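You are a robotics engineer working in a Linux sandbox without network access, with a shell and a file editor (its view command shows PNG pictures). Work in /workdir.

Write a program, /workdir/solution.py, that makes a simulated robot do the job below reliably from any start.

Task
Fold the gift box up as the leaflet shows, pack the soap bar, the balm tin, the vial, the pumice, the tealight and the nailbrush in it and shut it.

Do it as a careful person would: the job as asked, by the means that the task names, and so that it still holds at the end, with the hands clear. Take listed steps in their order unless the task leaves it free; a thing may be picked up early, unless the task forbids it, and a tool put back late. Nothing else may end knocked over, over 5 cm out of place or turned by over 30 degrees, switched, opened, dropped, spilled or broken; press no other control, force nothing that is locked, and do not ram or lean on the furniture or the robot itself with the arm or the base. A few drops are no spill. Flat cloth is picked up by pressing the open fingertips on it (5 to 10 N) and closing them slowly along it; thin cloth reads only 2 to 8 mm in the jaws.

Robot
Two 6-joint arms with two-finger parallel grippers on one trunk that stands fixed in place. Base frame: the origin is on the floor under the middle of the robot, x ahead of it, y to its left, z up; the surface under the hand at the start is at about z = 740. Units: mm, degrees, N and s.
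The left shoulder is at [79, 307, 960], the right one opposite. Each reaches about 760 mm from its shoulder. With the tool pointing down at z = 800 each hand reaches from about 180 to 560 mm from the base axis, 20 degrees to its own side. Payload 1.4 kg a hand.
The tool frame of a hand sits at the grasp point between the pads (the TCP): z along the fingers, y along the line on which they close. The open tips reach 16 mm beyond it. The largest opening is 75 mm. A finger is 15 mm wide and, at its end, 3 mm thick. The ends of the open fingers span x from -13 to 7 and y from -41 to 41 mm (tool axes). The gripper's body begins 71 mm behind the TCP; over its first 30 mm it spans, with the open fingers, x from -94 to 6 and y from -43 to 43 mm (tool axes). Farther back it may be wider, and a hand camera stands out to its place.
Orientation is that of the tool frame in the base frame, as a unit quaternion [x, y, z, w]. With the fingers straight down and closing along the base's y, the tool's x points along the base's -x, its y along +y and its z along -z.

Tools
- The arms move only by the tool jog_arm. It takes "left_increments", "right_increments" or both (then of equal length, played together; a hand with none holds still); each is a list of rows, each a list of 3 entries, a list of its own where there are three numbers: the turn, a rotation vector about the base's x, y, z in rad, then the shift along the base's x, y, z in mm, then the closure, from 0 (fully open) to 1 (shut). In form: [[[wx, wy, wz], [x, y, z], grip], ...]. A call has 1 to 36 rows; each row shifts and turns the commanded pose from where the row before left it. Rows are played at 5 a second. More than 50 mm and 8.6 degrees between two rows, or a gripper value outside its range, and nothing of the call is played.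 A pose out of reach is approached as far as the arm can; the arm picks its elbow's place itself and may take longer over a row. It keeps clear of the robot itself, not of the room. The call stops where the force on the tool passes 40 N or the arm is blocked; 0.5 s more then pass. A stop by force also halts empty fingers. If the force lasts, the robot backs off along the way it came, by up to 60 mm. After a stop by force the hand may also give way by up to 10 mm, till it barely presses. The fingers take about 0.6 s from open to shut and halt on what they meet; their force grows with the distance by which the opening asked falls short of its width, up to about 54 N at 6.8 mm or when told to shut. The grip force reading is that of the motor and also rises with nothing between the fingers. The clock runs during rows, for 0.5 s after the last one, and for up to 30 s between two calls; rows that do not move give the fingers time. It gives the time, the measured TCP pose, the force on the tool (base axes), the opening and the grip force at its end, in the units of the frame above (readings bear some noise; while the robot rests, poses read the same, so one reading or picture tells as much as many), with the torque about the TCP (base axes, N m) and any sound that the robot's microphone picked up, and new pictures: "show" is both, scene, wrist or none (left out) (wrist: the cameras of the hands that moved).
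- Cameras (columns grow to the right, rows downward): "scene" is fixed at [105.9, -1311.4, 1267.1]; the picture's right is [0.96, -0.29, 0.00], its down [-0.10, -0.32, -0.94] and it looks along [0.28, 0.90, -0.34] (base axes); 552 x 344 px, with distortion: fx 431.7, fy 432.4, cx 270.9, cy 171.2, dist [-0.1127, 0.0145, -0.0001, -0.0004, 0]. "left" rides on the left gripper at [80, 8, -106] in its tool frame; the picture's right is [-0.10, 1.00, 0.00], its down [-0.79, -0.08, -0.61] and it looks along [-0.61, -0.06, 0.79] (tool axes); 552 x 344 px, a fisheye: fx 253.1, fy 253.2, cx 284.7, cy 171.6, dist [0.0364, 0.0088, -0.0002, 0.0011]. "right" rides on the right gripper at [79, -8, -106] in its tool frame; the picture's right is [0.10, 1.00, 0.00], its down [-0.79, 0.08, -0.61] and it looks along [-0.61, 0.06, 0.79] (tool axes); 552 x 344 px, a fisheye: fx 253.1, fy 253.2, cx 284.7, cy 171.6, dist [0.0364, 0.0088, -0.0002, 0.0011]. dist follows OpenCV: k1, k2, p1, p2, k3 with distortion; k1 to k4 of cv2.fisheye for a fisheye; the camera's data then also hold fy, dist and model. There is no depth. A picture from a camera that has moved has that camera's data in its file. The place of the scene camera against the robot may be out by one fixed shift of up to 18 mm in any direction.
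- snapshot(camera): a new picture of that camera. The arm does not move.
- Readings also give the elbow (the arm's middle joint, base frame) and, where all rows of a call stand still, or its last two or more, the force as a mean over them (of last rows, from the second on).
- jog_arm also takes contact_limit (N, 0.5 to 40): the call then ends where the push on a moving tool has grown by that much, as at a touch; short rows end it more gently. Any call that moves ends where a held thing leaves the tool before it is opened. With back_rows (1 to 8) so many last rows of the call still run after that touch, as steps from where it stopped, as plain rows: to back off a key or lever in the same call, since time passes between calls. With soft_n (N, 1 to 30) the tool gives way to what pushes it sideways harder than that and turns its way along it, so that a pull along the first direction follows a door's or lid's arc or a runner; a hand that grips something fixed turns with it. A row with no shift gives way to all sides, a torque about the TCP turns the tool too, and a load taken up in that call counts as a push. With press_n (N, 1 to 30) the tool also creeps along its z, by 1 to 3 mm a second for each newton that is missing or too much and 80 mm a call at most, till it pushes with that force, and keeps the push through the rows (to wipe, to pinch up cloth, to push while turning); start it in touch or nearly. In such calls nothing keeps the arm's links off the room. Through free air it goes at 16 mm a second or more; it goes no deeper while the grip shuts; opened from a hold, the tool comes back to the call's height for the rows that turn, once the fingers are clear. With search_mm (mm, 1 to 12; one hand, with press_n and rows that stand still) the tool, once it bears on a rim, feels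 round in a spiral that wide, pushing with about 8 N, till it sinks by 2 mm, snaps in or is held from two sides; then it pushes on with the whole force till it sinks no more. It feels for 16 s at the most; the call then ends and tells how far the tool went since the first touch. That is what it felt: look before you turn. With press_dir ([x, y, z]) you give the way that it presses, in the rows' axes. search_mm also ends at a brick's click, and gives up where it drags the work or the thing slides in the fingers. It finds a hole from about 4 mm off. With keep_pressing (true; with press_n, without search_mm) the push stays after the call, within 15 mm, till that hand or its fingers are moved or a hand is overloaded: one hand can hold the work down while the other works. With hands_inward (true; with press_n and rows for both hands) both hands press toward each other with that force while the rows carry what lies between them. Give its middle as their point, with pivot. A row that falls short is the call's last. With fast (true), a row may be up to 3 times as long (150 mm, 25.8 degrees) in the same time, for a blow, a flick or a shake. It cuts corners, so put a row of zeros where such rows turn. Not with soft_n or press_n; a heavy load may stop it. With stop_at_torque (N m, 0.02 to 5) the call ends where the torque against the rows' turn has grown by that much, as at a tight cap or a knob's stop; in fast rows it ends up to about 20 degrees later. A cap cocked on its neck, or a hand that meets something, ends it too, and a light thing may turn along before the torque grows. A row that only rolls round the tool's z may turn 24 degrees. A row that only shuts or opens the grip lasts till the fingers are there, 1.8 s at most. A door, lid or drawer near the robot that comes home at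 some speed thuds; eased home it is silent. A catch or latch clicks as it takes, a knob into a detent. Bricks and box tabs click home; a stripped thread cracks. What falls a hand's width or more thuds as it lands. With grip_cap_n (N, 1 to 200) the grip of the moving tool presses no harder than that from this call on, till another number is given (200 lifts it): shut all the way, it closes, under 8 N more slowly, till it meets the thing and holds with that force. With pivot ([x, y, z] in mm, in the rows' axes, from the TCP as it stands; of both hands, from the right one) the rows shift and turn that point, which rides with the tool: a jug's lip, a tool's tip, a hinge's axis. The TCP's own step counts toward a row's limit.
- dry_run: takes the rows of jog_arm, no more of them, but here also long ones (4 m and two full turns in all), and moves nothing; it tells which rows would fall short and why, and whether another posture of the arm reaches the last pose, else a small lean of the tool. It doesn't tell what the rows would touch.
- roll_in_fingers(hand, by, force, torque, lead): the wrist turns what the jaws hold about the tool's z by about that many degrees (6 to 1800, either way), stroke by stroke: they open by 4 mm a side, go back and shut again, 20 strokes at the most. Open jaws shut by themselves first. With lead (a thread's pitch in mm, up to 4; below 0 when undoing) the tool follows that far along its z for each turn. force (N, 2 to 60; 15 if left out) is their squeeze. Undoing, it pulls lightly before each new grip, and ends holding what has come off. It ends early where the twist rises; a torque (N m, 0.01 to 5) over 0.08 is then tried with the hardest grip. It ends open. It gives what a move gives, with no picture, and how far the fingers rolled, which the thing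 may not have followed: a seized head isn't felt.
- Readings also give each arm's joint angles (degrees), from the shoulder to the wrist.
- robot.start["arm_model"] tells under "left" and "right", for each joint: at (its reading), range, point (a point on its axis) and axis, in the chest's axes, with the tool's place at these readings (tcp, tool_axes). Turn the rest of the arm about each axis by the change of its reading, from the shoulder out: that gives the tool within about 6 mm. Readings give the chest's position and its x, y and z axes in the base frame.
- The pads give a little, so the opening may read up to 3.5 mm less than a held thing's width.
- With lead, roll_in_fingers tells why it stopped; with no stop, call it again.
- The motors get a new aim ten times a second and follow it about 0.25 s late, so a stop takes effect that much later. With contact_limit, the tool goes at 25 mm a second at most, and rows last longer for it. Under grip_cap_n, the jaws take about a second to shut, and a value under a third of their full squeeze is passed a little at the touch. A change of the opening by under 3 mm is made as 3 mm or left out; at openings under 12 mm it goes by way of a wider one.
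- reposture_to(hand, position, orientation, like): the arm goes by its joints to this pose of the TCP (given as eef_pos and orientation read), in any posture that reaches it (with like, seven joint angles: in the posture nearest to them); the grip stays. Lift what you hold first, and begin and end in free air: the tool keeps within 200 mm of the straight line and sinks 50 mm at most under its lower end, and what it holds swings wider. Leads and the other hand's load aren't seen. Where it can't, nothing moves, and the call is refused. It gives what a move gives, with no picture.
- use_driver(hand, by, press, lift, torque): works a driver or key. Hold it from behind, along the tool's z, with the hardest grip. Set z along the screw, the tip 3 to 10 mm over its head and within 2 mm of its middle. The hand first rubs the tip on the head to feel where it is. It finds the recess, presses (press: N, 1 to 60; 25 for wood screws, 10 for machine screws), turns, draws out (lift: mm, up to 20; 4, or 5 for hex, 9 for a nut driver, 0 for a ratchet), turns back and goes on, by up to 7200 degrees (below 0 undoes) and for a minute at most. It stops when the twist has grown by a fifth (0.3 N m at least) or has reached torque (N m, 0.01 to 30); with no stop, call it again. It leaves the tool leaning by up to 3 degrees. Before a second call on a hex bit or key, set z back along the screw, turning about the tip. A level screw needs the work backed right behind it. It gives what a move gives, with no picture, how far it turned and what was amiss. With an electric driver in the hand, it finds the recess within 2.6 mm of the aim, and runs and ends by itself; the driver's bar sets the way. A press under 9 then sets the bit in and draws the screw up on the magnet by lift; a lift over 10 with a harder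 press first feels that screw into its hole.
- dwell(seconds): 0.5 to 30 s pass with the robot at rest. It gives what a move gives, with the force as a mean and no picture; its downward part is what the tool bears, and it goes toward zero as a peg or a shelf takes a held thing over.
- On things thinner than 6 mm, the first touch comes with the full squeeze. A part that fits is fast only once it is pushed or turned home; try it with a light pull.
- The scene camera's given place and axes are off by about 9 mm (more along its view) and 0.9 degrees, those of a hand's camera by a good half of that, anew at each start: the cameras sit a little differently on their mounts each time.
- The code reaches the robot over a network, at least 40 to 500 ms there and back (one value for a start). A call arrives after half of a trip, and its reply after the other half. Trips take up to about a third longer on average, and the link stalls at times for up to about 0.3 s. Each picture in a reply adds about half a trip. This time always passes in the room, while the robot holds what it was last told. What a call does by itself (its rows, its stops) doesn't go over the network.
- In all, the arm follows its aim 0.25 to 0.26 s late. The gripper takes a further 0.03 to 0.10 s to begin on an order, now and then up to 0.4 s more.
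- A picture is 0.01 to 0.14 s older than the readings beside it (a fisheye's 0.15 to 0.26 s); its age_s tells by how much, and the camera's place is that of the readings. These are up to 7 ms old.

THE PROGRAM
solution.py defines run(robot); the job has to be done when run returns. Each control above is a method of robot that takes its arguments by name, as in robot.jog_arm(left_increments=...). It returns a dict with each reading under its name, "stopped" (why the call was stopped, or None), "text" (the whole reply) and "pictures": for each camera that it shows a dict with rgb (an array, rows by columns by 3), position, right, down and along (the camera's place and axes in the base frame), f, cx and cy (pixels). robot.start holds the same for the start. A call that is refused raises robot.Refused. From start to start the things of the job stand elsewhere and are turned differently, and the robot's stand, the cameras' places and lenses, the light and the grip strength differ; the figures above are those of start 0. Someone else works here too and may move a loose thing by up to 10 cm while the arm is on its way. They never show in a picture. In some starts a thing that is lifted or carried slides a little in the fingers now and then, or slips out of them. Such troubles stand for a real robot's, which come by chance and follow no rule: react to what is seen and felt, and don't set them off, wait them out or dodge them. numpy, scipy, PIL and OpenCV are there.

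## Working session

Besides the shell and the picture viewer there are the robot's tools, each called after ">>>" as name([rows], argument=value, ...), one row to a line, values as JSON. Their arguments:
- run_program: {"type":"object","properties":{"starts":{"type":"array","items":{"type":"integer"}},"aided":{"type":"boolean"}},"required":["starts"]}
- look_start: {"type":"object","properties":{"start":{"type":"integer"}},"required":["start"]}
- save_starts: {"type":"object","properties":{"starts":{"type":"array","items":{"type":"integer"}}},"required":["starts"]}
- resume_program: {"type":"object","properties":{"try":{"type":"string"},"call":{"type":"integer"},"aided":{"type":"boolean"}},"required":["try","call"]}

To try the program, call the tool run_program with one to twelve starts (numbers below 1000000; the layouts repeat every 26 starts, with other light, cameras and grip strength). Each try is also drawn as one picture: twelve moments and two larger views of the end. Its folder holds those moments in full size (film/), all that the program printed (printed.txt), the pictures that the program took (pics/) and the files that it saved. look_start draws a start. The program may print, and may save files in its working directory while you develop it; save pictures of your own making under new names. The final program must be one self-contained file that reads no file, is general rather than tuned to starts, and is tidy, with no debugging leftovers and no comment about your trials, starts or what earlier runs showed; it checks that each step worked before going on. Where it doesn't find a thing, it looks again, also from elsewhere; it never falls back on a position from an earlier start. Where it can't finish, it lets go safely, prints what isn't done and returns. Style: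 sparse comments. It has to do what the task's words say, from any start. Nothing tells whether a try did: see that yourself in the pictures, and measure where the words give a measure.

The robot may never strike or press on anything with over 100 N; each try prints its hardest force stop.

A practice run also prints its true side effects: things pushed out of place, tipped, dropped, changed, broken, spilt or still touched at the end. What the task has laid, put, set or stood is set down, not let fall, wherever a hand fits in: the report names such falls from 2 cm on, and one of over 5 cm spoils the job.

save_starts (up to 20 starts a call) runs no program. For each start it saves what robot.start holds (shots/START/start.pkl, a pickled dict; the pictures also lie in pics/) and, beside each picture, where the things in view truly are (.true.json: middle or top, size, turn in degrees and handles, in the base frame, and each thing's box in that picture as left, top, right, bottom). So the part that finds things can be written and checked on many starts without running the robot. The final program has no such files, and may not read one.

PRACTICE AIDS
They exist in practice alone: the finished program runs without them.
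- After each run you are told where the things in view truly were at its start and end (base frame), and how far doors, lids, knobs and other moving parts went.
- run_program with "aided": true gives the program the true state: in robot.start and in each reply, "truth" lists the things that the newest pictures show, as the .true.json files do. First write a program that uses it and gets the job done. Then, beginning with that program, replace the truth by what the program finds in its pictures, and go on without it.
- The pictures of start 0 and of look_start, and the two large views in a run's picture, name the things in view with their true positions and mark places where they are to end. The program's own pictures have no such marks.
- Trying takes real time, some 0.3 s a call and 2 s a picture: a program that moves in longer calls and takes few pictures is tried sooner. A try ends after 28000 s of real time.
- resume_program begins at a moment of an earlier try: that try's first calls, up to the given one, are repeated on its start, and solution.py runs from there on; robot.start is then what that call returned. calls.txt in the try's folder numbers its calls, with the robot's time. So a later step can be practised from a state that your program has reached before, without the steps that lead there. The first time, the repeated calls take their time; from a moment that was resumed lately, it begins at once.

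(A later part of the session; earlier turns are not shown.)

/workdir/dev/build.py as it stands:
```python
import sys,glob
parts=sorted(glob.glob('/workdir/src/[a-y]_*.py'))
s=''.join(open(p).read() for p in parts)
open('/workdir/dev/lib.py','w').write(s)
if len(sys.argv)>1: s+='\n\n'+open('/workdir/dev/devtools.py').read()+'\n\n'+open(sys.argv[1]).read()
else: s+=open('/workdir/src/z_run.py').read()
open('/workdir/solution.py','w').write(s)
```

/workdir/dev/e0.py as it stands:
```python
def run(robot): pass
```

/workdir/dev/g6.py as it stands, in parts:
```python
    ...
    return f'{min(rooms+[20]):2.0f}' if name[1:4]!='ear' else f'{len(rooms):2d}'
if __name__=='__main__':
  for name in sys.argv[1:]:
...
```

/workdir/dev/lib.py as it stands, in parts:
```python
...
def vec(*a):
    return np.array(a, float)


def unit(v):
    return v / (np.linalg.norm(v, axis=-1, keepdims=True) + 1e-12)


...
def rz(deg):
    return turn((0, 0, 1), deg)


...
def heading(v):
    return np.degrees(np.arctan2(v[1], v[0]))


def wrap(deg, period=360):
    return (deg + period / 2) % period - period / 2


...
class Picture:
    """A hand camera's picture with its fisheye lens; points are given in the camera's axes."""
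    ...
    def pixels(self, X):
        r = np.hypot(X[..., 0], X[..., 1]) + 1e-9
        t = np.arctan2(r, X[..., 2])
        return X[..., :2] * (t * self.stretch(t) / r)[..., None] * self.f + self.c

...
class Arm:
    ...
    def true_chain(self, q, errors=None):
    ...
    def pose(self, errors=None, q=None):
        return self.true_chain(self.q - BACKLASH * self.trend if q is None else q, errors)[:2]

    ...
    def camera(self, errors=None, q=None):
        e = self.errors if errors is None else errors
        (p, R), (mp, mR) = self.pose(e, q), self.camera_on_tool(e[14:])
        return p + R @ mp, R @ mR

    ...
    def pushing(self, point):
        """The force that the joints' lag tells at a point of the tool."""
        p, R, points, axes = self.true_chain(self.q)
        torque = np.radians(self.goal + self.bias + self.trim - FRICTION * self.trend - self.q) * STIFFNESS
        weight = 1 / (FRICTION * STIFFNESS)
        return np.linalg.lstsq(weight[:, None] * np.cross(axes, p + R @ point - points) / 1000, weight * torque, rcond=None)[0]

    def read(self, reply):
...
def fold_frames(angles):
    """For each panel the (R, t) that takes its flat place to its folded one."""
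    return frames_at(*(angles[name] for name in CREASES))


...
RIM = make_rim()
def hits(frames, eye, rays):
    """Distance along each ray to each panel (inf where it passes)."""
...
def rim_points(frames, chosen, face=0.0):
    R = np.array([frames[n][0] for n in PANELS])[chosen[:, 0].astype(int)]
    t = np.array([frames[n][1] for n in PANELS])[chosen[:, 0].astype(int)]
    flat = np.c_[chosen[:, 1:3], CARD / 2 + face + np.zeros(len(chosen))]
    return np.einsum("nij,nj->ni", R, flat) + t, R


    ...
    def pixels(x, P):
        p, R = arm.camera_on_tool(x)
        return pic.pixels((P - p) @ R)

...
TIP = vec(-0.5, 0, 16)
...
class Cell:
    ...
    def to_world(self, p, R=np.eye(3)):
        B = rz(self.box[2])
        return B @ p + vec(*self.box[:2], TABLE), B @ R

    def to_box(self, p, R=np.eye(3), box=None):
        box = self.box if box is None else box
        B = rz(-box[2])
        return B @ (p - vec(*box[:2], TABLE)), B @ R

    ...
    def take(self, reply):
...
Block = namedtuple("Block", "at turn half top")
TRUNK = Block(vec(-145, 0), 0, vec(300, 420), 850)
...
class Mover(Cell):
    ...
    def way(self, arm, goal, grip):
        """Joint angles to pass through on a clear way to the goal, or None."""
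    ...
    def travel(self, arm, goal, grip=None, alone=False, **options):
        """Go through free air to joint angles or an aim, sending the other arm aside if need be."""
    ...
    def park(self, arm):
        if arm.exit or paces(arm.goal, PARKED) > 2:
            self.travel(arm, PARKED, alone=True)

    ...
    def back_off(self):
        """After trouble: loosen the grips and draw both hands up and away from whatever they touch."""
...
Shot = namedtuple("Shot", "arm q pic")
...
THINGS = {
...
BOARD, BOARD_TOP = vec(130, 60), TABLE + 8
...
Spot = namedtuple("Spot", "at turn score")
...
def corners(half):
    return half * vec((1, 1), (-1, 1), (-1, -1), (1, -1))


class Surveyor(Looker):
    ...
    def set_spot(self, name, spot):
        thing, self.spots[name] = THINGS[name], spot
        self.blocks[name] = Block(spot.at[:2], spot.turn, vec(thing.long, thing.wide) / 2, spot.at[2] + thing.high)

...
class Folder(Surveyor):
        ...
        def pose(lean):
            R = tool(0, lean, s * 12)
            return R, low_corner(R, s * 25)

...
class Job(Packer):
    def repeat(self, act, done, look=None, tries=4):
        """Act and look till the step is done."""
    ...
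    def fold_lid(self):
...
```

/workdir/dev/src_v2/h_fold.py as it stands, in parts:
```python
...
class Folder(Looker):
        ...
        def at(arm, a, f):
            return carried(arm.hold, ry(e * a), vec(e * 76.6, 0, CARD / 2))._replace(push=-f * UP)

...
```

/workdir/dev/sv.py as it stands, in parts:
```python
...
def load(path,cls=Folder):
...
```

```bash
cd /workdir && cat src/g_survey.py src/i_pack.py src/j_job.py
```

```text
# ---------------------------------------------------------------- the things to pack

COLOURS = dict(cream=(240, 240, 225), green=(122, 167, 128), orange=(235, 175, 100), yellow=(226, 198, 120), label=(240, 216, 213),
               white=(255, 255, 255), grey=(202, 200, 191), lilac=(242, 212, 254), bristle=(125, 118, 102), wood=(208, 179, 132))
# Sizes, the height of its pattern, the least match that counts, and the pattern's parts: colour, place, length, width (0: a disc).
Thing = namedtuple("Thing", "long wide high mark least parts")
THINGS = {
    "soap bar": Thing(55, 36, 19, 19, 0.3, (("cream", 0, 55, 36), ("green", 0, 24, 36))),
    "balm tin": Thing(41, 41, 18, 18, 0.28, (("orange", 0, 37, 0),)),
    "vial": Thing(61, 30, 18, 17, 0.27, (("yellow", 5, 41, 24), ("label", 6, 29, 16), ("white", -24, 12, 14))),
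    "pumice": Thing(56, 36, 19, 12, 0.5, (("grey", 0, 56, 37), ("grey", 0, 20, 37))),
    "tealight": Thing(38, 38, 16, 15, 0.45, (("lilac", 0, 38, 0),)),
    "nailbrush": Thing(62, 28, 19, 15, 0.4, (("bristle", 0, 56, 22),)),
}
BOARD, BOARD_TOP = vec(130, 60), TABLE + 8
# Where a thing lies (x, y and the height that it rests on), its heading, and how well its pattern matched.
Spot = namedtuple("Spot", "at turn score")


def likeness(rgb, colour, white=255):
    """How much each colour is like a named one, from 0 to 1, in a picture that clips at white."""
    seen, known = np.minimum(rgb, white), np.minimum(COLOURS[colour], white)
    (red, blue), (red0, blue0) = tints(seen), tints(known)
    light = np.log((seen.mean(-1) + 1) / known.mean())
    return np.exp(-((red - red0) ** 2 + (blue - blue0) ** 2) / (2 * 0.065 ** 2) - light ** 2 / (2 * 0.25 ** 2)).astype(np.float32)


def square(middle, reach, cell):
    steps = np.arange(-round(reach / cell), round(reach / cell) + 1) * cell
    return np.stack(np.meshgrid(steps, steps, indexing="ij"), -1) + middle


@lru_cache(maxsize=None)
def pattern(name, yaw, cell):
    """For each part of a thing a kernel that asks for its colour there and for none of it round about."""
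    along, across = np.moveaxis(square(0, 42, cell) @ rz(yaw)[:2, :2], -1, 0)
    painted, zones = {}, []
    for colour, at, long, wide in THINGS[name].parts:
        out = np.maximum(np.abs(along - at) - long / 2, np.abs(across) - wide / 2) if wide else np.hypot(along - at, across) - long / 2
        inside = np.clip(0.5 - out / cell, 0, 1)
        painted = {c: mask * (1 - inside) for c, mask in painted.items()}
        painted[colour] = painted.get(colour, 0) + inside
        zones.append((colour, inside, np.clip(0.5 - (out - 6) / cell, 0, 1)))
    masks = [(colour, inside * painted[colour], near * (1 - painted[colour])) for colour, inside, near in zones]
    return [(colour, (part / part.sum() - rim / rim.sum()).astype(np.float32)) for colour, part, rim in masks]


def match_thing(name, pic, camera, middle, reach, cell, yaws):
    thing, best = THINGS[name], Spot(middle, 0, 0)
    rgb, shown = from_above(pic, camera, square(middle[:2], reach + 42, cell), middle[2] + thing.mark)
    like = {part[0]: likeness(rgb, part[0], pic.white) * shown for part in thing.parts}
    for yaw in yaws if thing.long > thing.wide else (0,):
        parts = [cv2.matchTemplate(like[colour], kernel, cv2.TM_CCORR) for colour, kernel in pattern(name, int(yaw), cell)]
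        score = np.maximum(parts, 0).prod(0) ** (1 / len(parts))
        if score.max() > best.score:
            place = square(middle[:2], reach, cell)[np.unravel_index(score.argmax(), score.shape)]
            best = Spot(vec(*place, middle[2]), yaw, score.max())
    return best


def spot_thing(name, pic, camera, middle, reach):
    """The best match for a thing within reach of a place, lying at that place's height."""
    rough = match_thing(name, pic, camera, middle, reach, 2, range(0, 360, 12))
    return match_thing(name, pic, camera, rough.at, 4, 1, rough.turn + np.arange(-12, 13, 2))


def corners(half):
    return half * vec((1, 1), (-1, 1), (-1, -1), (1, -1))


class Surveyor(Looker):
    """Knows where the boards, the things on them and whatever else is on the table lie."""

    def __init__(self, robot):
        super().__init__(robot)
        self.boards, self.spots = [], {}

    def find_boards(self):
        wood = self.votes(lambda rgb, pic: (likeness(rgb, "wood", pic.white) > 0.2) - 1.0 * is_table(rgb), BOARD_TOP)
        self.boards = []
        for _ in range(2):
            share, at = best_match(wood, [corners(BOARD)], range(0, 180, 2))
            if share > 0.35:
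                self.boards.append(Block(at[:2], at[2], BOARD, BOARD_TOP))
                wood[beyond(self.boards[-1], GRID) < 0] = -1

    def find_clutter(self):
        """Blocks round all that stands on the table besides the blank, the boards and the things."""
        votes = self.votes(lambda rgb, pic: is_table(rgb) - 0.02 * (is_ground(rgb) | is_card(rgb)))
        parts = ndimage.label(ndimage.binary_opening(votes > 0, iterations=2))[0]
        table = np.argwhere(parts == np.bincount(parts[parts > 0]).argmax())
        top = cv2.fillConvexPoly(np.zeros(votes.shape, np.uint8), cv2.convexHull(table[:, ::-1].astype(np.int32)), 1)
        flat = (GRID - self.box[:2]) @ rz(self.box[2])[:2, :2]
        known = [outside(name, flat) for name in PANELS] + [beyond(block, GRID) for block in self.boards]
        known += [np.linalg.norm(GRID - spot.at[:2], axis=-1) - 35 for spot in self.spots.values()]
        parts, count = ndimage.label(ndimage.binary_opening((votes < 0) & (top > 0) & (np.min(known, 0) > 10), iterations=3))
        blocks = []
        for k in range(1, count + 1):
            at, size, angle = cv2.minAreaRect(GRID[parts == k].astype(np.float32))
            half = vec(*size) / 2 + 4
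            blocks += [Block(vec(*at), angle, half, TABLE + 45), Block(vec(*at), angle, np.maximum(half - 25, 0), TABLE + min(120, 2 * min(half)))]
        return blocks

    def in_tray(self, at, margin=0):
        return (np.abs(self.to_box(at)[0][:2] - (2, 0)) < vec(72, 103) - margin).all()

    def spot_things(self, arm, pic, middle, reach):
        """Note the things that a picture shows near a place, and name them."""
        camera, found = arm.camera(), {}
        for name, thing in THINGS.items():
            spot = spot_thing(name, pic, camera, vec(*middle[:2], TABLE + 5), reach)
            around = square(spot.at[:2], 44, 4)
            rgb = from_above(pic, camera, around, BOARD_TOP)[0][np.linalg.norm(around - spot.at[:2], axis=-1) > 36]
            wood = (likeness(rgb, "wood", pic.white) > 0.2).mean() > 0.3
            height = TABLE + CARD if self.in_tray(spot.at) else BOARD_TOP if wood else TABLE
            found[name] = spot_thing(name, pic, camera, vec(*spot.at[:2], height), 8)
        seen = []
        for name in sorted(found, key=lambda n: -found[n].score / THINGS[n].least):
            spot, thing = found[name], THINGS[name]
            if spot.score > thing.least and all(np.linalg.norm(spot.at - found[n].at) > 25 for n in seen):
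                seen.append(name)
                self.set_spot(name, spot)
        self.spotted(arm, pic, found, seen)
        return seen

    def spotted(self, *a):
        pass

    def set_spot(self, name, spot):
        thing, self.spots[name] = THINGS[name], spot
        self.blocks[name] = Block(spot.at[:2], spot.turn, vec(thing.long, thing.wide) / 2, spot.at[2] + thing.high)

    def nearest_arm(self, at):
        return self.left if at[1] > self.box[1] / 2 else self.right

    def look_for_things(self, arm, place, far, reach, shun=()):
        if self.in_tray(place, -60):
            self.park(self.other(arm))
        aim, yaw = self.view(arm, self.to_box(vec(*place[:2], BOARD_TOP + 10))[0], far, 0, 0, shun=shun)
        return self.spot_things(arm, self.photograph(arm, aim), place, reach), yaw

    def search(self, names, near):
        """Look for things near a place first, then over the box, then all over the table, with either camera."""
        places = sorted((vec(x, y, TABLE) for x in (300, 450, 600) for y in range(-525, 526, 150)), key=lambda p: np.linalg.norm(p[:2] - near[:2]))
        looks = [(self.nearest_arm(p), p) for p in [near, *places[:4], self.to_world(np.zeros(3))[0], *places[4:]]]
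        looks.insert(3, (self.other(looks[0][0]), near))
        for arm, place in looks:
            try:
                names = set(names) - set(self.look_for_things(arm, place, 290, 150)[0])
            except Trouble:
                continue
            if not names:
                return
        raise Trouble("not to be found: " + ", ".join(sorted(names)))

    def survey(self):
        self.blocks["unknown"] = Block(WORK[:2], 0, vec(900, 900), TABLE + 30)
        self.find_box()
        self.calibrate()
        self.find_boards()
        for board in self.boards:
            self.look_for_things(self.nearest_arm(board.at), vec(*board.at, TABLE), 290, 130)
        missing = [name for name in THINGS if name not in self.spots]
        if missing:
            bare = min(self.boards or [TRUNK], key=lambda b: sum(beyond(b, spot.at[:2]) < 0 for spot in self.spots.values()))
            self.search(missing, vec(*bare.at, TABLE))
        del self.blocks["unknown"]
        self.blocks.update(enumerate(self.boards + self.find_clutter()))


# ---------------------------------------------------------------- packing

# The things go in two behind each other, in three files across the box.
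FILES = {56: ("vial", "balm tin"), 0: ("soap bar", "pumice"), -56: ("nailbrush", "tealight")}
LOAD = vec(*[(x, 0, 8, 20) for x in (-16, 0, 16)])


def around(thing, at, heading, lean, tilt, width):
    """The fingers either side of a thing that rests at a place, their slanted edge facing the heading."""
    R = rz(heading) @ ry(-lean) @ rx(tilt) @ DOWN
    deep = 2 + 7 * cos(lean) + 7.5 * abs(sin(lean)) + thing.wide / 2 * abs(sin(tilt))
    return Aim(at, R, TIP - (0, 0, 7) - deep * R[2], closure(min(75, width)))


def raised(aim, mm, **changes):
    return aim._replace(at=aim.at + mm * UP, **changes)


class Packer(Folder):
    def __init__(self, robot):
        super().__init__(robot)
        self.packed = {}

    def slots(self, name):
        """The free places for a thing in the box."""
        v, pair = next((v, pair) for v, pair in FILES.items() if name in pair)
        long, mate = THINGS[name].long, pair[1 - pair.index(name)]
        gap = (134 - long - THINGS[mate].long) / 3
        rows = [vec(-64 + gap + long / 2, v, CARD), vec(70 - gap - long / 2, v, CARD)]
        if mate in self.packed:
            return [max(rows, key=lambda slot: abs(slot[0] - self.packed[mate][0]))]
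        return rows[::-1]

    def finger_room(self, aim, name):
        fingers = self.fingers(aim)
        others = [block for key, block in self.blocks.items() if key != name and block.top > BOARD_TOP]
        return min(gap_to_blocks(fingers, others), self.gap_to_box(fingers, self.angles, ("floor",)))

    def plan_carry(self, arm, name, goals, ways):
        """Aims to take a thing across (way 0) or along (90) and to set it down at a goal (place, headings), with the room they have."""
        thing, spot = THINGS[name], self.spots[name]
        at, turn = self.to_box(spot.at)[0], spot.turn - self.box[2]
        headings = [turn + way + flip for way in ways for flip in (0, 180)] if thing.long > thing.wide else range(-150, 181, 30)
        best = 1, None, None

        def room(aim, lift):
            return min(self.finger_room(aim, name) + 4, self.rate(arm, [aim, raised(aim, lift)], least=2)[0])

        for lean, tilt in by_cost(((0, 10, 20, 30, 40), 14, 1), ((-8, 0, 8), 0, 3)):
            takes = [around(thing, at, h, lean, tilt, 24 + (thing.wide if abs(sin(h - turn)) < 0.5 else thing.long)) for h in headings]
            take_room, take = max(((min(16, room(aim, 80)), aim) for aim in takes), key=lambda r: r[0])
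            if take_room <= best[0]:
                continue
            width = 75 * (1 - take.grip) - 16
            for change in (0, -8, 8):
                puts = [around(thing, place, h, lean + change, tilt, width)._replace(point=take.point) for place, turns in goals for h in turns]
                put_room, put = max(((min(12, room(aim, 85)), aim) for aim in puts), key=lambda r: r[0])
                best = max(best, (min(take_room, put_room) - abs(change) / 4, take, put), key=lambda b: b[0])
            if best[0] >= 8:
                break
        return best

    def carry(self, arm, name, take, put):
        thing, width = THINGS[name], 75 * (1 - put.grip) - 8
        self.travel(arm, raised(take, 70), rest=2)
        before = self.spots[name]
        if name not in self.spot_things(arm, self.photograph(arm), before.at, 60):
            return
        shift = rz(-self.box[2]) @ (self.spots[name].at - before.at)
        if np.linalg.norm(shift) > 15 or thing.long > thing.wide and abs(wrap(self.spots[name].turn - before.turn, 180)) > 10:
            return
        take = take._replace(at=take.at + shift)
        self.move(arm, [raised(take, 28)], 14, rest=1)
        self.settle(arm)
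        self.move(arm, [take], 6, rest=1)
        self.tell("around " + name, arm, take.point)
        self.move(arm, [take._replace(grip=SHUT)], rest=6, grip_cap_n=14)
        self.tell("gripped", arm, take.point)
        self.expect(arm, width - 7, width + 4, "the " + name)
        del self.blocks[name]
        try:
            self.move(arm, [raised(take, 80, grip=SHUT)], 12)
            arm.load = LOAD
            self.travel(arm, raised(put, 85, grip=SHUT))
            arm.load = LOAD[:0]
            self.expect(arm, width - 7, width + 4, "the " + name)
            self.move(arm, [raised(put, 30, grip=SHUT)], 10, rest=1)
            self.settle(arm)
            self.insist(arm, [put._replace(grip=SHUT, push=-1.5 * UP)], 5, rest=2)
            self.tell("down", arm, take.point)
        finally:
            p, R = arm.pose()
            self.spots[name] = before._replace(at=vec(*(p + R @ take.point)[:2], TABLE))
        self.move(arm, [put], rest=3, grip_cap_n=200)
        self.move(arm, [raised(put, 28)], 6)
        self.move(arm, [raised(put, 85)], 16)

    def lies_well(self, name):
        """Whether a thing is in the tray and leaves room for the flap and the wings."""
        thing, spot = THINGS[name], self.spots[name]
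        at, R = self.to_box(spot.at, rz(spot.turn))
        half = np.abs(R[:2, :2]) @ (thing.long, thing.wide) / 2 if thing.long > thing.wide else thing.wide / 2
        return (at[:2] - half > (-63, -95)).all() and (at[:2] + half < (76, 95)).all()

    def look_in_box(self, arm):
        self.look(arm, vec(15, 0, 15), {"back": 6, "lid": 6}, 270)
        return self.spot_things(arm, self.shots[-1].pic, self.to_world(np.zeros(3))[0], 100)

    def pack(self, name):
        spot = self.spots[name]
        arm = self.nearest_arm(spot.at)
        self.park(self.other(arm))
        if name not in self.look_for_things(arm, spot.at, 230, 120)[0]:
            self.search([name], spot.at)
            return
        round_one = THINGS[name].long == THINGS[name].wide
        room, take, put = self.plan_carry(arm, name, [(slot, (0, -25, 25) if round_one else (0,)) for slot in self.slots(name)], (0,))
        inside = take is not None
        if not inside:
            near = [vec(*(board.at + rz(board.turn)[:2, 0] * k), BOARD_TOP) for board in self.boards for k in (-80, -40, 0, 40, 80)]
            near = [p for p in near if all(np.linalg.norm(p - s.at) > 70 for s in self.spots.values())]
            near = sorted(near, key=lambda p: np.linalg.norm(p[:2] - (400, 280 * arm.side)))[:2]
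            goals = [(self.to_box(p)[0], heading(p - arm.points[0]) - self.box[2] + vec(0, -30, 30)) for p in near]
            room, take, put = self.plan_carry(arm, name, goals, (0, 90)) if goals else (0, None, None)
        self.note(arm, (room, put and put.at, None))
        self.need(arm, room)
        self.carry(arm, name, take, put)
        if inside and self.in_tray(self.spots[name].at) and name in self.look_in_box(arm) and self.lies_well(name):
            self.packed[name] = put.at


# ---------------------------------------------------------------- the job


class Job(Packer):
    def repeat(self, act, done, look=None, tries=4):
        """Act and look till the step is done."""
        trouble = Trouble("it did not come out as it should")
        for _ in range(tries):
            try:
                act()
                failed = False
            except Trouble as error:
                trouble, failed = error, True
                self.tell("TROUBLE " + str(error))
                self.back_off()
            if look:
                look()
            if done(failed):
                return
        raise trouble

    def near_first(self):
        return (1, -1) if self.box[1] > 0 else (-1, 1)

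    def look_at_tray(self, arm=None, **loose):
        arm = arm or self.arm_at(self.near_first()[0])
        self.look(arm, vec(0, 0, 15), {"sideL": 6, "sideR": 6, **loose} if self.angles["front"] < 70 else loose, 300)

    def look_at_lid(self, arm=None, **loose):
        self.look(arm or self.arm_at(self.near_first()[0]), vec(70, 0, 50), {"back": 8, "lid": 8, **loose}, 310)

    def where_room(self, x, steps, look, enough=7, slack=25):
        step, moved = self.make_room(x, steps, enough, slack)
        if moved:
            look()
        step(self)

    def with_either(self, method):
        return [lambda job, s=s: method(job, job.arm_at(s)) for s in self.near_first()]

    def raise_sides(self):
        self.look(self.right, vec(0, 0, 0), {}, 300)
        for s in (-1, 1):
            name = "side" + TAG[s]
            self.repeat(partial(self.fold_side, s), lambda failed: self.angles[name] > 78,
                        lambda: (self.leave(self.left, self.right), self.look(self.arm_at(s), vec(0, s * 30, 0), {name: 45}, 300)))

    def fold_ears(self):
        def fold(job, s, e):
            job.hold_still(job.arm_at(-s))
            job.fold_ear(s, e, *((154, 94) if e > 0 else (148, 85)))

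        for e, x in ((1, 350), (-1, 375)):
            for s in (-1, 1):
                self.repeat(partial(self.where_room, x, [partial(fold, s=s, e=e)], self.look_at_tray, 2, 15), lambda failed: not failed,
                            partial(self.look_at_tray, self.arm_at(s)))

    def hold_still(self, arm):
        if not arm.exit:
            self.hold_sides([arm], by_cost(((0,), 0, 0), ((-25, -10, 5), -10, 1)))

    def fold_front(self):
        self.repeat(partial(self.where_room, 385, [partial(Job.tilt, e=-1)], self.look_at_tray, 7, 10), lambda failed: self.angles["front"] > 16,
                    partial(self.look_at_tray, front=15))
        self.mark("bent")
        self.repeat(partial(self.where_room, 385, self.with_either(Job.roll_front), partial(self.look_at_tray, front=5)), lambda failed: not failed,
                    lambda: (self.leave(self.left, self.right), self.look_at_tray(front=25)))
        self.mark("rolled")
        self.repeat(lambda: self.press_top(self.arm_at(self.near_first()[0])), lambda failed: self.clicks, self.look_at_tray, 3)

    def raise_back(self):
        self.repeat(partial(self.where_room, 360, [partial(Job.tilt, e=1)], self.look_at_tray, 7, 40), lambda failed: self.angles["back"] > 9,
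                    partial(self.look_at_lid, back=12, lid=3))
        self.mark("tipped")
        self.repeat(partial(self.where_room, 340, self.with_either(Job.raise_lid), self.look_at_lid, 6, 10),
                    lambda failed: self.angles["back"] + self.angles["lid"] > 42, partial(self.look_at_lid, back=20))

    def fold_lid(self):
        for s in (-1, 1):
            name = "wing" + TAG[s]
            self.repeat(partial(self.where_room, 340, [partial(Job.fold_wing, s=s)], self.look_at_lid, 5), lambda failed: self.angles[name] > 70,
                        partial(self.look_at_lid, self.arm_at(s), **{name: 25}))
        self.mark("wings")
        self.repeat(partial(self.where_room, 340, self.with_either(Job.bend_flap), self.look_at_lid), lambda failed: not failed,
                    lambda: (self.leave(self.left, self.right), self.look_at_lid(flap=20)))

    def pack_all(self):
        for name in sorted(THINGS, key=lambda n: (self.spots[n].at[1] > 0, self.spots[n].at[0])):
            self.repeat(partial(self.pack, name), lambda failed: name in self.packed, tries=7)

    def shut(self):
        self.repeat(partial(self.where_room, 340, self.with_either(Job.shut_lid), self.look_at_lid, 4),
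                    lambda failed: self.angles["back"] + self.angles["lid"] > 174, partial(self.look_at_lid, back=20, lid=40))

    def mark(self, name):
        pass


STEPS = (("find the box and the things", Job.survey), ("fold up the sides", Job.raise_sides), ("fold in the ears", Job.fold_ears),
         ("fold up and roll over the front wall", Job.fold_front), ("fold up the back wall", Job.raise_back),
         ("fold the wings and the flap", Job.fold_lid), ("pack the things", Job.pack_all), ("shut the lid", Job.shut))
```

```bash
cd /workdir && cat dev/devtools.py dev/ghost.py dev/gh.py dev/e10.py dev/e9.py dev/sv.py; ls runs | tail -12; ls runs/043_start28
```

```text
import pickle, os, time
np.set_printoptions(precision=1, suppress=True, linewidth=170)

def truth_of(reply):
    return {t['name'].replace('gift box ', ''): t for t in reply.get('truth', [])}

TN = {'front wall':'front','wall top':'top','inner wall':'inner','back wall':'back','lid':'lid','lid flap':'flap','left side':'sideL','right side':'sideR',
      'left front ear':'fearL','right front ear':'fearR','left back ear':'bearL','right back ear':'bearR','left lid wing':'wingL','right lid wing':'wingR'}

def true_angles(reply):
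    return {TN[n]: t['now'] for n, t in truth_of(reply).items() if n in TN}

def true_box(reply):
    b = truth_of(reply).get('gift box')
    return vec(*b['centre'][:2], b['yaw'] + 90) if b else None

def tell(cell, tag, *arms, pt=TIP):
    r = cell.reply; b = truth_of(r).get('gift box')
    s = f"{tag} t{r.get('time',0):.0f}"
    for a in arms:
        p, R = cell.to_box(*a.pose()); g, Rg = cell.to_box(*a.true_chain(a.goal)[:2])
        k = pt if a is arms[-1] else TIP
        f = lambda x, n=0: ','.join(f'{c:.{n}f}' for c in x)
        s += f" {a.name[0]} tip[{f(p+R@k)}] lag[{f(p+R@k-g-Rg@k)}] P[{f(rz(-cell.box[2])@a.pushing(k), 1)}] w{a.width:.1f}"
    if b and (np.abs(true_box(r) - cell.__dict__.get('told_box', 0)).max() > 0.5 or b['tilt']):
        cell.told_box = true_box(r); s += f" box{true_box(r)}" + (f" z{b['centre'][2]} tilt{b['tilt']}" if b['tilt'] else '')
    old = cell.__dict__.setdefault('told', {})
    new = {n: v for n, v in true_angles(r).items() if abs(v - old.get(n, 0)) > 1.4}; old.update(new)
    s += ' ' + ' '.join(f'{n}={v:.0f}' for n, v in new.items())
    if r.get('stopped'): s += ' STOP ' + str(r['stopped'])
    for k in r:
        if 'reach' in k or 'sound' in k or 'hear' in k or 'microph' in k: s += f' [{k}: {r[k]}]'
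    print(s, flush=True)

def overlay(pic, eye, axes, angles, found=None, S=2):
    im = cv2.resize(pic.rgb[:, :, ::-1].astype(np.uint8), None, fx=S, fy=S, interpolation=cv2.INTER_CUBIC)
    fr = fold_frames(angles); P = rim_points(fr, RIM)[0]
    d = np.linalg.norm(P - eye, axis=1); vis = hits(fr, eye, unit(P - eye)).min(0) > d - 4
    X = (P - eye) @ axes
    for u, v in pic.pixels(X)[vis & (X[:, 2] > 5)]: cv2.circle(im, (int((u + .5) * S), int((v + .5) * S)), 1, (0, 140, 0), -1)
    for u, v in ([] if found is None else found): cv2.circle(im, (int((u + .5) * S), int((v + .5) * S)), 1, (0, 0, 255), -1)
    return im

class Spy:
    def __init__(s, robot): s.robot = robot; s.start = robot.start; s.Refused = robot.Refused; s.n = 0; s.log = []
    def __getattr__(s, k):
        f = getattr(s.robot, k)
        def g(**kw):
            r = f(**kw); s.n += 1
            odd = [l for l in r.get('text', '').split('\n') if l and not l.startswith(('time', 'left_', 'right_', 'chest', 'truth', 'pictures', 'picture', 'left joints allow', 'right joints allow', 'taken'))]
            if odd: print('   >>', s.n, ' | '.join(odd)[:170])
            s.log.append((k, kw, {a: b for a, b in r.items() if a not in ('text', 'pictures')}))
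            return r
        return g

def dump(cell, name):
    d = {k: v for k, v in cell.__dict__.items() if k not in ('robot',)}
    n = getattr(cell.robot, 'n', 0) + getattr(cell, 'base_calls', 0)
    d['base_calls'] = n
    def plain(o):
        d = dict(o.__dict__); d['exit'] = [tuple(a) for a in o.exit]
        if d.get('hold'): d['hold'] = tuple(d['hold'])
        return d
    d['arms'] = {h: plain(a) for h, a in cell.arms.items()}; d.pop('left'); d.pop('right')
    d['reply'] = {k: v for k, v in cell.reply.items() if k != 'pictures'}
    d['holder'] = cell.holder.name if cell.holder else None
    d['blocks'] = {k: tuple(b) for k, b in cell.blocks.items()}
    if 'pressing' in d: d['pressing'] = tuple(d['pressing'])
    keep = {}
    for k, v in d.items():
        try: pickle.dumps(v); keep[k] = v
        except Exception as e: pass
    pickle.dump(keep, open(name + '.state', 'wb')); print('CHECKPOINT', name, 'call', n)

def restore(robot, path, cls=None):
    d = pickle.load(open(path, 'rb')); cls = aided(cls); cell = cls.__new__(cls); arms = {}
    for h, a in d['arms'].items(): arms[h] = Arm.__new__(Arm); arms[h].__dict__.update(a)
    for a in arms.values():
        a.exit = [Aim(*x) for x in getattr(a, 'exit', [])]
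        if getattr(a, 'hold', None): a.hold = Aim(*a.hold)
    cell.__dict__.update(d); cell.arms = arms; cell.left, cell.right = arms['left'], arms['right']; cell.robot = Spy(robot) if robot else None
    cell.holder = arms.get(d['holder'])
    cell.blocks = {k: Block(*b) for k, b in cell.blocks.items()}
    if 'pressing' in d: cell.pressing = Aim(*d['pressing'])
    if robot is not None: cell.reply = robot.start
    return cell

def aided(cls):
    class Aided(cls):
        def tell(self, tag, arm=None, pt=TIP):
            tell(self, tag, *([arm] if arm else []), pt=pt)
        def note(self, arm, b):
            print(' plan', arm.name, *[None if o is None else np.round(o).astype(int).tolist() for o in b[1:]], round(b[0]))
        def saw(self, arm, pic, loose):
            f = self.last_fit; self.nsaw = self.__dict__.get('nsaw', 0) + 1
            tb = true_box(self.reply); ta = true_angles(self.reply)
            d = '' if tb is None or not hasattr(self, 'cal0') else self.box - self.cal0 - tb + self.box0
            print(' saw', self.nsaw, arm.name, self.box, d, f and f"n{f['count']} {f['share']:.2f}", ' '.join(f"{n}={self.angles[n]:.0f}±{f['spread'][n] if f else 0:.1f}" + (f"({ta[n]:.0f})" if n in ta else '') for n in loose))
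            cv2.imwrite(f'saw{self.nsaw}.png', overlay(pic, *self.to_box(*arm.camera()), self.angles, f and f['found'], 1))
            pickle.dump((pic.__dict__, self.to_box(*arm.camera()), self.angles, ta), open(f'saw{self.nsaw}.pkl', 'wb'))
        def peek(self):
            r = self.reply
            if true_box(r) is not None:
                b = truth_of(r)['gift box']; self.angles.update({n: v for n, v in true_angles(r).items() if n[:4] != 'side' or self.angles[n] > 88 or not self.arms['left' if n[4] == 'L' else 'right'].exit})
                d = true_box(r) - self.box0; d[2] = wrap(d[2])
                d = self.cal0 + d - self.box
                if np.abs(d).max() > 1.5: print('peek moves box by', d)
                self.box = self.box + np.where(np.abs(d) > 1.5, d, 0)
    return Aided

def setup(robot, cls):
    cell = aided(cls)(Spy(robot))
    cell.box, cell.left.errors, cell.right.errors, cell.cover = pickle.load(open('/workdir/dev/cal1.pkl', 'rb'))
    cell.cal0, cell.box0 = cell.box.copy(), true_box(robot.start)
    L = pickle.load(open('/workdir/dev/layouts.pkl', 'rb'))[1]
    for k, b in enumerate(L['boards']): cell.blocks[k] = Block(b[:2], b[2], vec(130, 60), 748)
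    for n, it in L['items'].items(): cell.blocks[n] = Block(it[:2], it[2], vec(30, 19), 767)
    return cell

def A(at, R, point=TIP, grip=None, push=(0, 0, 0)):
    return Aim(vec(*at), R, point, grip, vec(*push))

def run(robot):
    c = restore(robot, FROM, globals().get('CLS', Folder))
    try: steps(c)
    except Trouble as e: print('TROUBLE', e)
import sys,pickle,time; sys.path.insert(0,'/workdir/dev')
import numpy as np
from lib import *
import lib
np.set_printoptions(precision=0,suppress=True,linewidth=170)
HOLDS=False
LAY=pickle.load(open('/workdir/dev/layouts.pkl','rb'))
class Rob:
    def __init__(s,i): s.start=pickle.load(open(f'/workdir/shots/{i}/start.pkl','rb'))
def ghost(cls,i):
    class G(cls):
        rows=0; notes=[]
        def play(self,tracks,rest=0,show=None,**o):
            n=max(len(t) for t in tracks.values())+rest; self.rows+=n+2.5
            for arm,t in tracks.items():
                if t: arm.goal,arm.grip,arm.bias=t[-1]; arm.q=arm.goal.copy(); arm.width=75*(1-arm.grip)
            return {'stopped':None}
        def photograph(self,arm,aim=None):
            if aim is not None: self.travel(arm,aim)
        def glimpse_box(self,*a): pass
        def see_box(self,*a): return dict(ok=1)
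        def wait(self,s): self.rows+=5*s
        def note(self,arm,b):
            f=lambda o:','.join(f'{x:.0f}' for x in o) if o is not None else '-'
            self.notes=self.notes+[f"{arm.name[0]}[{f(b[1])}]"+(f"h[{f(b[2])}]" if HOLDS else '')+f"{b[0]:.0f}"]
    c=G(Rob(i)); L=LAY[i]; c.box=L['box'].copy()
    for k,b in enumerate(L['boards']): c.blocks[k]=Block(b[:2],b[2],vec(130,60),748)
    for n,it in L['items'].items(): c.blocks[n]=Block(it[:2],it[2],vec(30,19),767)
    return c
def survey(cls,steps,starts=range(26),verbose=True):
    for i in starts:
        c=ghost(cls,i); t=time.time()
        try: steps(c); res='ok'
        except Trouble as e: res='FAIL '+str(e)
        print(i,c.__dict__.get('box'),res,f'{c.rows/5:.0f}s cpu{time.time()-t:.0f}',' '.join(c.notes).replace('.','').replace('  ',' ') if verbose else '',flush=True)
def ghost_from(path,cls):
    ns=dict(globals()); exec(open('/workdir/dev/devtools.py').read(),ns)
    np.set_printoptions(precision=0,suppress=True,linewidth=170)
    o=ns['restore'](None,path,cls); c=ghost(cls,1); c.__dict__.update(o.__dict__); return c
from ghost import *
dump=lambda *a: None
exec(open(sys.argv[1]).read())
c=ghost_from(FROM,globals().get('CLS',Folder)); c.peek=lambda: None; t=time.time()
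try: steps(c)
finally: print(' '.join(c.notes), f'{c.rows/5:.0f}s cpu{time.time()-t:.0f}')
def run(robot):
    c = aided(Folder)(Spy(robot)); c.reply = robot.start
    LAY = pickle.load(open('/workdir/dev/layouts.pkl', 'rb'))
    c.blocks['low'] = Block(vec(500, 0), 0, vec(900, 900), 765)
    sm = c.saw
    def saw(arm, pic, loose):
        f = c.last_fit; print(f"{arm.name[0]}{f['count']}/{f['share']:.2f}/{np.linalg.norm(f['x'][3:]):.0f}" if f else 'none', end=' ')
    c.saw = saw
    try:
        c.find_blank(); c.calibrate()
        k = min(LAY, key=lambda k: np.abs(LAY[k]['box'] - c.box).sum()); L = LAY[k]
        print('\nlayout', k, c.box, c.box - L['box'], c.left.errors[:6], c.right.errors[:6])
        n0 = len(c.shots)
        for j, (n, it) in enumerate(L['items'].items()):
            arm = c.left if it[1] > -60 else c.right
            at = c.to_box(vec(*it[:2], 757) + np.r_[(c.box - L['box'])[:2], 0])[0]
            try: c.photograph(arm, c.view(arm, at, 230, (0, 70, -70)[j % 3], 0)[0])
            except Trouble as e: print(n, e)
    except Trouble as e: print('TROUBLE', e)
    pickle.dump(dict(shots=[(s.arm.name, s.q, {**s.pic.__dict__, 'rgb': s.pic.rgb.astype(np.uint8)}) for s in c.shots], errors={h: a.errors for h, a in c.arms.items()}, box=c.box, start={k: v for k, v in robot.start.items() if k != 'pictures'}), open('survey.pkl', 'wb'))
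def run(robot):
    c = restore(robot, '/workdir/runs/028_start1/rolled.state', Folder)
    L, R = c.left, c.right
    try:
        c.park(L)
        r = robot.snapshot(camera='right'); print([t['name'].replace('gift box ', '') for t in r.get('truth', [])])
        Rt = tool(0, -10); tip = low_corner(Rt)
        c.travel(R, Aim(vec(-72, -59, 75), Rt, tip, 1.0))
        print([t['name'].replace('gift box ', '') for t in c.reply.get('truth', [])])
        for f in (0, 5, 10, 20, 30):
            c.move(R, [Aim(vec(-72, -59, 53), Rt, tip, 1.0, -f * UP)], 5, rest=3); c.tell(f'press {f}', R, tip); print({k: v for k, v in true_angles(c.reply).items() if k in ('top', 'inner', 'front')})
        c.move(R, [Aim(vec(-72, -59, 75), Rt, tip, 1.0)], 5, rest=3); print({k: v for k, v in true_angles(c.reply).items() if k in ('top', 'inner', 'front')})
        c.park(R)
        dump(c, 'pressed')
        for a, q in ((L, [45, 22, 129, -6, 112, 35]), (R, [31, 12, 145, -7, 112, 30])):
            q = vec(*q); c.travel(a, q - (0, 15, 0, 0, 0, 0), 0.2); print('near'); c.travel(a, q); c.wait(1); print('at', a.force)
            robot.snapshot(camera='scene'); c.park(a)
    except Trouble as e: print('TROUBLE', e)
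from ghost import *
import cv2, glob, os
def load(path,cls=Folder):
    d=pickle.load(open(path,'rb')); dr=os.path.dirname(path)
    class Rb: start={**d['start'],'pictures':{h:{'rgb':cv2.imread(f'{dr}/pics/000_{h}.png')[...,::-1]} for h in HANDS}}
    c=cls(Rb); c.box=d['box']; files=sorted(f for f in glob.glob(dr+'/pics/*.png') if '000_' not in f)
    for h,e in d['errors'].items(): c.arms[h].errors=e
    for (h,q,p),f in zip(d['shots'],files):
        import json; data=json.load(open(f[:-3]+'json')); data['rgb']=cv2.imread(f)[...,::-1]
        c.shots.append(Shot(c.arms[h],q,develop(data,c.balance[h])))
    c.k=int(dr.split('start')[1])%26
    return c
def bgr(x): return np.clip(x[...,::-1],0,255).astype(np.uint8).copy()
def grid(ims,cols,path='/workdir/tmp/m.png'):
    ims=list(ims)+[ims[0]*0]*(-len(ims)%cols)
    cv2.imwrite(path,np.vstack([np.hstack(ims[k:k+cols]) for k in range(0,len(ims),cols)]))
ns=dict(globals()); exec(open('/workdir/dev/devtools.py').read(),ns); overlay=ns['overlay']
040_start1
041_start1
042_start0
042_start13
042_start5
042_start9
043_start28
043_start33
043_start43
043_start55
043_start63
043_start76
calls.txt
film
film.png
pics
printed.txt
solution.py
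survey.pkl
```

```bash
cd /workdir && cp dev/devtools.py dev/devtools_old.py && python - <<'E'
import re
p='src/j_job.py'; s=open(p).read()
s=s.replace('''    def fold_front(self):
        self.repeat(partial(self.where_room, 385, [partial(Job.tilt, e=-1)], self.look_at_tray, 7, 10), lambda failed: self.angles["front"] > 16,
                    partial(self.look_at_tray, front=15))
        self.mark("bent")
''','''    def bend_front(self):
        self.repeat(partial(self.where_room, 385, [partial(Job.tilt, e=-1)], self.look_at_tray, 7, 10), lambda failed: self.angles["front"] > 16,
                    partial(self.look_at_tray, front=15))

    def fold_front(self):
''')
s=s.replace('''        self.mark("rolled")
''','''
    def lock_front(self):
''').replace('''    def raise_back(self):''','''    def bend_back(self):''').replace('''        self.mark("tipped")
''','''
    def raise_back(self):
''').replace('def fold_lid(self)','def fold_wings(self)').replace('''        self.mark("wings")
''','''
    def fold_flap(self):
''').replace('''
    def mark(self, name):
        pass
''','')
s=s[:s.index('STEPS = ')]+'''STEPS = {
    "find the box and the things": Job.survey, "fold up the sides": Job.raise_sides, "fold in the ears": Job.fold_ears,
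    "fold up the front wall": Job.bend_front, "roll the wall over the ears": Job.fold_front, "click its tabs home": Job.lock_front,
    "bend the back wall": Job.bend_back, "raise the lid": Job.raise_back, "fold the wings": Job.fold_wings, "fold the flap": Job.fold_flap,
    "pack the things": Job.pack_all, "shut the lid": Job.shut,
}
'''
open(p,'w').write(s)
E
cat > src/z_run.py <<'E'


def run(robot):
    job, left = Job(robot), list(STEPS)
    try:
        for step in STEPS.values():
            step(job)
            left.pop(0)
    except (Trouble, robot.Refused) as trouble:
        print(f"Not done: {', '.join(left)} ({trouble})")
        job.back_off()
    job.stand_clear()
E
cat >> /dev/null <<'E'
E
python - <<'E'
p='/workdir/src/j_job.py'; s=open(p).read()
s=s.replace('''

STEPS = {''','''
    def stand_clear(self):
        for arm in self.arms.values():
            try:
                self.park(arm)
            except Trouble:
                self.back_off()


STEPS = {''')
open(p,'w').write(s)
E
cat > dev/devtools.py <<'E'
import pickle, os, time, traceback
np.set_printoptions(precision=1, suppress=True, linewidth=170)
LOG = None
def log(*a):
    global LOG
    if LOG is None: LOG = open('log.txt', 'w')
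    print(*a, file=LOG, flush=True)

def truth_of(reply):
    return {t['name'].replace('gift box ', ''): t for t in reply.get('truth', [])}

TN = {'front wall':'front','wall top':'top','inner wall':'inner','back wall':'back','lid':'lid','lid flap':'flap','left side':'sideL','right side':'sideR',
      'left front ear':'fearL','right front ear':'fearR','left back ear':'bearL','right back ear':'bearR','left lid wing':'wingL','right lid wing':'wingR'}

def true_angles(reply):
    return {TN[n]: t['now'] for n, t in truth_of(reply).items() if n in TN}

def true_box(reply):
    b = truth_of(reply).get('gift box')
    return vec(*b['centre'][:2], wrap(b['yaw'] + 90)) if b else None

def fmt(x, n=0): return ','.join(f'{c:.{n}f}' for c in x)

def tell(cell, tag, *arms, pt=TIP):
    r = cell.reply; b = truth_of(r).get('gift box')
    s = f"{tag} t{r.get('time',0):.0f} c{cell.robot.n}"
    for a in arms:
        p, R = cell.to_box(*a.pose()); g, Rg = cell.to_box(*a.true_chain(a.goal)[:2])
        k = pt if a is arms[-1] else TIP
        s += f" {a.name[0]} tip[{fmt(p+R@k)}] lag[{fmt(p+R@k-g-Rg@k)}] P[{fmt(rz(-cell.box[2])@a.pushing(k), 1)}] w{a.width:.1f}"
    if b and (np.abs(true_box(r) - cell.__dict__.get('told_box', 0)).max() > 0.5 or b['tilt']):
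        cell.told_box = true_box(r); s += f" box[{fmt(true_box(r), 1)}]" + (f" z{b['centre'][2]} tilt{b['tilt']}" if b['tilt'] else '')
    old = cell.__dict__.setdefault('told', {})
    new = {n: v for n, v in true_angles(r).items() if abs(v - old.get(n, 0)) > 1.4}; old.update(new)
    s += ' ' + ' '.join(f'{n}={v:.0f}' for n, v in new.items())
    log(s)

def overlay(pic, eye, axes, angles, found=None, S=2):
    im = cv2.resize(np.clip(pic.rgb[:, :, ::-1], 0, 255).astype(np.uint8), None, fx=S, fy=S, interpolation=cv2.INTER_CUBIC)
    fr = fold_frames(angles); P = rim_points(fr, RIM)[0]
    d = np.linalg.norm(P - eye, axis=1); vis = hits(fr, eye, unit(P - eye)).min(0) > d - 4
    X = (P - eye) @ axes
    for u, v in pic.pixels(X)[vis & (X[:, 2] > 5)]: cv2.circle(im, (int((u + .5) * S), int((v + .5) * S)), 1, (0, 140, 0), -1)
    for u, v in ([] if found is None else found): cv2.circle(im, (int((u + .5) * S), int((v + .5) * S)), 1, (0, 0, 255), -1)
    return im

class Spy:
    def __init__(s, robot, n=0): s.robot = robot; s.start = robot.start; s.Refused = robot.Refused; s.n = n
    def __getattr__(s, k):
        f = getattr(s.robot, k)
        def g(**kw):
            s.n += 1; r = f(**kw)
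            odd = [l for l in r.get('text', '').split('\n') if l and not l.startswith(('time', 'left_', 'right_', 'chest', 'truth', 'pictures', 'picture', 'left joints allow', 'right joints allow', 'taken'))]
            if odd: log('   >>', s.n, ' | '.join(odd)[:220])
            return r
        return g

def freeze(o):
    if isinstance(o, Arm): return ('__arm', o.name)
    if isinstance(o, Picture): return ('__pic', {**o.__dict__, 'rgb': o.rgb.astype(np.float16)})
    if isinstance(o, tuple) and hasattr(o, '_fields'): return ('__nt', type(o).__name__, [freeze(x) for x in o])
    if isinstance(o, (list, tuple)): return type(o)(freeze(x) for x in o)
    if isinstance(o, dict): return {k: freeze(v) for k, v in o.items()}
    return o

def thaw(o, arms):
    if isinstance(o, tuple) and len(o) and isinstance(o[0], str):
        if o[0] == '__arm': return arms[o[1]]
        if o[0] == '__nt': return globals()[o[1]](*[thaw(x, arms) for x in o[2]])
        if o[0] == '__pic':
            p = Picture.__new__(Picture); p.__dict__.update(o[1]); p.rgb = p.rgb.astype(np.float32); return p
    if isinstance(o, (list, tuple)): return type(o)(thaw(x, arms) for x in o)
    if isinstance(o, dict): return {k: thaw(v, arms) for k, v in o.items()}
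    return o

def dump(cell, name):
    d = {k: v for k, v in cell.__dict__.items() if k not in ('robot', 'shots', 'last_fit') and not callable(v)}
    d['reply'] = {k: v for k, v in cell.reply.items() if k != 'pictures'}
    pickle.dump((freeze(d), {h: freeze(a.__dict__) for h, a in cell.arms.items()}, cell.robot.n), open(f'{name}.state', 'wb'))
    log('CHECKPOINT', name, 'call', cell.robot.n)

def restore(robot, path, cls):
    d, ad, n = pickle.load(open(path, 'rb')); cell = cls.__new__(cls)
    arms = {h: Arm.__new__(Arm) for h in ad}
    for h, a in ad.items(): arms[h].__dict__.update(thaw(a, arms))
    cell.__dict__.update(thaw(d, arms)); cell.shots = []; cell.blocks['trunk'] = TRUNK
    cell.robot = Spy(robot, n) if robot else None
    if robot is not None: cell.reply = robot.start
    return cell

class Dev(Job):
    def tell(self, tag, arm=None, pt=TIP):
        if self.robot is None: return
        tell(self, tag, *([arm] if arm else []), pt=pt)
        if tag.startswith('TROUBLE'): print(f"  c{self.robot.n}", tag[:150])
    def note(self, arm, b):
        if self.robot: log(' plan', arm.name, *[None if o is None else np.round(o).astype(int).tolist() for o in b[1:]], f'{b[0]:.0f}')
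    def saw(self, arm, pic, loose):
        f = self.last_fit; n = self.robot.n
        tb = true_box(self.reply); ta = true_angles(self.reply)
        log(' saw', n, arm.name, fmt(self.box), '' if tb is None else 'd' + fmt(self.box - tb, 1), f and f"n{f['count']} {f['share']:.2f}",
            ' '.join(f"{n}={self.angles[n]:.0f}±{f['spread'][n] if f else 0:.1f}" + (f"({ta[n]:.0f})" if n in ta else '') for n in loose))
        cv2.imwrite(f'saw{n:04d}.jpg', overlay(pic, *self.to_box(*arm.camera()), self.angles, f and f['found'], 1))
        pickle.dump((self.to_box(*arm.camera()), self.angles, ta), open(f'saw{n:04d}.pkl', 'wb'))
    def spotted(self, arm, pic, found, seen):
        T = truth_of(self.reply); n = self.robot.n
        log(' spotted', n, arm.name, ' '.join(f"{k[:4]}[{fmt(s.at)} {s.turn:.0f} {s.score:.2f}]" + (f"d{fmt(s.at[:2] - T[k]['centre'][:2])}" if k in T and 'centre' in T[k] else '') for k, s in found.items() if k in seen),
            '| not', ' '.join(f'{k[:4]}{s.score:.2f}' for k, s in found.items() if k not in seen))
        im = np.clip(pic.rgb[:, :, ::-1], 0, 255).astype(np.uint8).copy(); eye, axes = arm.camera()
        for k in seen:
            s, t = found[k], THINGS[k]
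            P = np.c_[corners(vec(t.long, t.wide) / 2) @ rz(s.turn)[:2, :2].T + s.at[:2], np.full(4, s.at[2] + t.mark)]
            cv2.polylines(im, [np.rint(pic.pixels((P - eye) @ axes)).astype(np.int32)], True, (0, 0, 255))
        cv2.imwrite(f'saw{n:04d}s.jpg', im)

def run(robot):
    src = globals().get('FROM')
    if src: c = restore(robot, src, Dev); first = int(os.path.basename(src)[:2]) + 1
    else: c = Dev(Spy(robot)); first = 0
    if 'before' in globals(): before(c)
    names = list(STEPS); out = []
    try:
        for k in range(first, globals().get('UPTO', len(names))):
            t = time.process_time(); log('=====', k, names[k])
            STEPS[names[k]](c); dump(c, f'{k:02d}')
            log('cpu', round(time.process_time() - t), 'angles', ' '.join(f'{n}={v:.0f}' for n, v in c.angles.items()))
            out.append(f"{k}:c{c.robot.n}t{c.reply['time']:.0f}")
        if 'after' in globals(): after(c)
    except Exception as e:
        print('FAILED at', k, repr(e)[:200]); log(traceback.format_exc())
        if not isinstance(e, (Trouble, robot.Refused)): print(traceback.format_exc()[-400:])
        c.back_off()
    c.stand_clear()
    print(' '.join(out))
E
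echo > dev/e0.py
cat > dev/ghost.py <<'E'
import sys,pickle,time,traceback; sys.path.insert(0,'/workdir/dev')
import numpy as np
from lib import *
import lib
np.set_printoptions(precision=0,suppress=True,linewidth=170)
LAY=pickle.load(open('/workdir/dev/layouts.pkl','rb'))
class Rob:
    def __init__(s,i): s.start=pickle.load(open(f'/workdir/shots/{i}/start.pkl','rb'))
class Ghost(Job):
    rows=0; notes=[]; pics=0; verbose=False
    def play(self,tracks,rest=0,show=None,**o):
        n=max(len(t) for t in tracks.values())+rest; self.rows+=n+2.5
        for arm,t in tracks.items():
            if t: arm.goal,arm.grip,arm.bias=t[-1]; arm.q=arm.goal.copy(); arm.width=75*(1-arm.grip)
        return {'stopped':None}
    def photograph(self,arm,goal=None):
        if goal is not None: self.travel(arm,goal,0.0,rest=2)
        self.pics+=1; self.shots=[Shot(arm,arm.q,None)]
    def glimpse_box(self,*a): pass
    def see_box(self,*a): return dict(ok=1)
    def expect(self,*a): pass
    def wait(self,s): self.rows+=5*s
    def press_top(self,arm): super().press_top(arm); self.clicks+=1
    def carry(self,arm,name,take,put):
        super().carry(arm,name,take,put)
        d=heading(put.R[:,0])-heading(take.R[:,0]); s=self.spots[name]
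        self.set_spot(name,Spot(self.to_world(put.at)[0],s.turn+d,1))
    def spot_things(self,arm,pic,middle,reach):
        return [n for n,s in self.spots.items() if np.abs(s.at-middle)[:2].max()<reach]
    def slide_box(self,way):
        self.notes=self.notes+[f"slide{way[-1]}"]; super().slide_box(way)
    def tell(self,tag,*a):
        if self.robot and tag.startswith('TROUBLE'): self.notes=self.notes+['!'+tag[8:50]]
        if self.robot and self.verbose and tag.startswith('reh'): print(tag)
    def note(self,arm,b):
        if self.robot: self.notes=self.notes+[f"{arm.name[0]}{b[0]:.0f}"]
def ghost(i,cls=Ghost):
    c=cls(Rob(i)); L=LAY[i%26]; c.box=L['box'].copy()
    c.boards=[Block(b[:2],b[2],BOARD,748) for b in L['boards']]
    c.blocks.update(enumerate(c.boards))
    for n,it in L['items'].items(): c.set_spot([k for k in THINGS if n in k or k in n][0],Spot(vec(*it[:2],748),it[2],1))
    return c
def survey(starts=range(26),first=1,last=99,cls=Ghost):
    for i in starts:
        c=ghost(i,cls); t=time.time(); b0=c.box.copy(); res='ok'
        try:
            for k,(n,f) in enumerate(STEPS.items()):
                if first<=k<=last: c.notes=c.notes+[f'|{k}']; t1=time.time(); f(c); c.notes=c.notes+[f'({time.time()-t1:.0f}s)']*(time.time()-t1>20)
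        except Trouble as e: res='FAIL '+str(e)
        print(i,b0,res,f'{c.rows/5:.0f}s p{c.pics} cpu{time.time()-t:.0f}',' '.join(c.notes).replace('.','').replace('  ',' '),flush=True)
if __name__=='__main__': survey([int(a) for a in sys.argv[1:]])
E
python dev/build.py dev/e0.py && python -c "
import pickle; L=pickle.load(open('dev/layouts.pkl','rb')); print(L[1])" && OMP_NUM_THREADS=1 timeout 550 python dev/ghost.py 1
```

```text
{'box': array([362.        , -56.        ,  -6.91122712]), 'items': {'soap bar': array([357., 182., -96.]), 'balm tin': array([ 440.,  167., -110.]), 'vial': array([ 524.,  151., -103.]), 'pumice': array([ 339., -346.,   59.]), 'tealight': array([ 418., -379.,   67.]), 'nailbrush': array([ 496., -413.,   73.])}, 'boards': [array([440., 167., -10.]), array([ 418., -379.,  157.])]}
1 [362. -56.  -7.] ok 828s p36 cpu25 |1 r12 l12 |2 l12 r153 r12 l144 l153 l12 r145 r12 l146 |3 slide[390 -40 -5] l12 l12 |4 r11 |5 |6 l12 |7 slide[335 -10  0] l12 r18 l7 |8 r10 l8 l9 r8 |9 r18 l11 |10 r12 r12 r10 l12 l12 l9 |11 r7 l14
```

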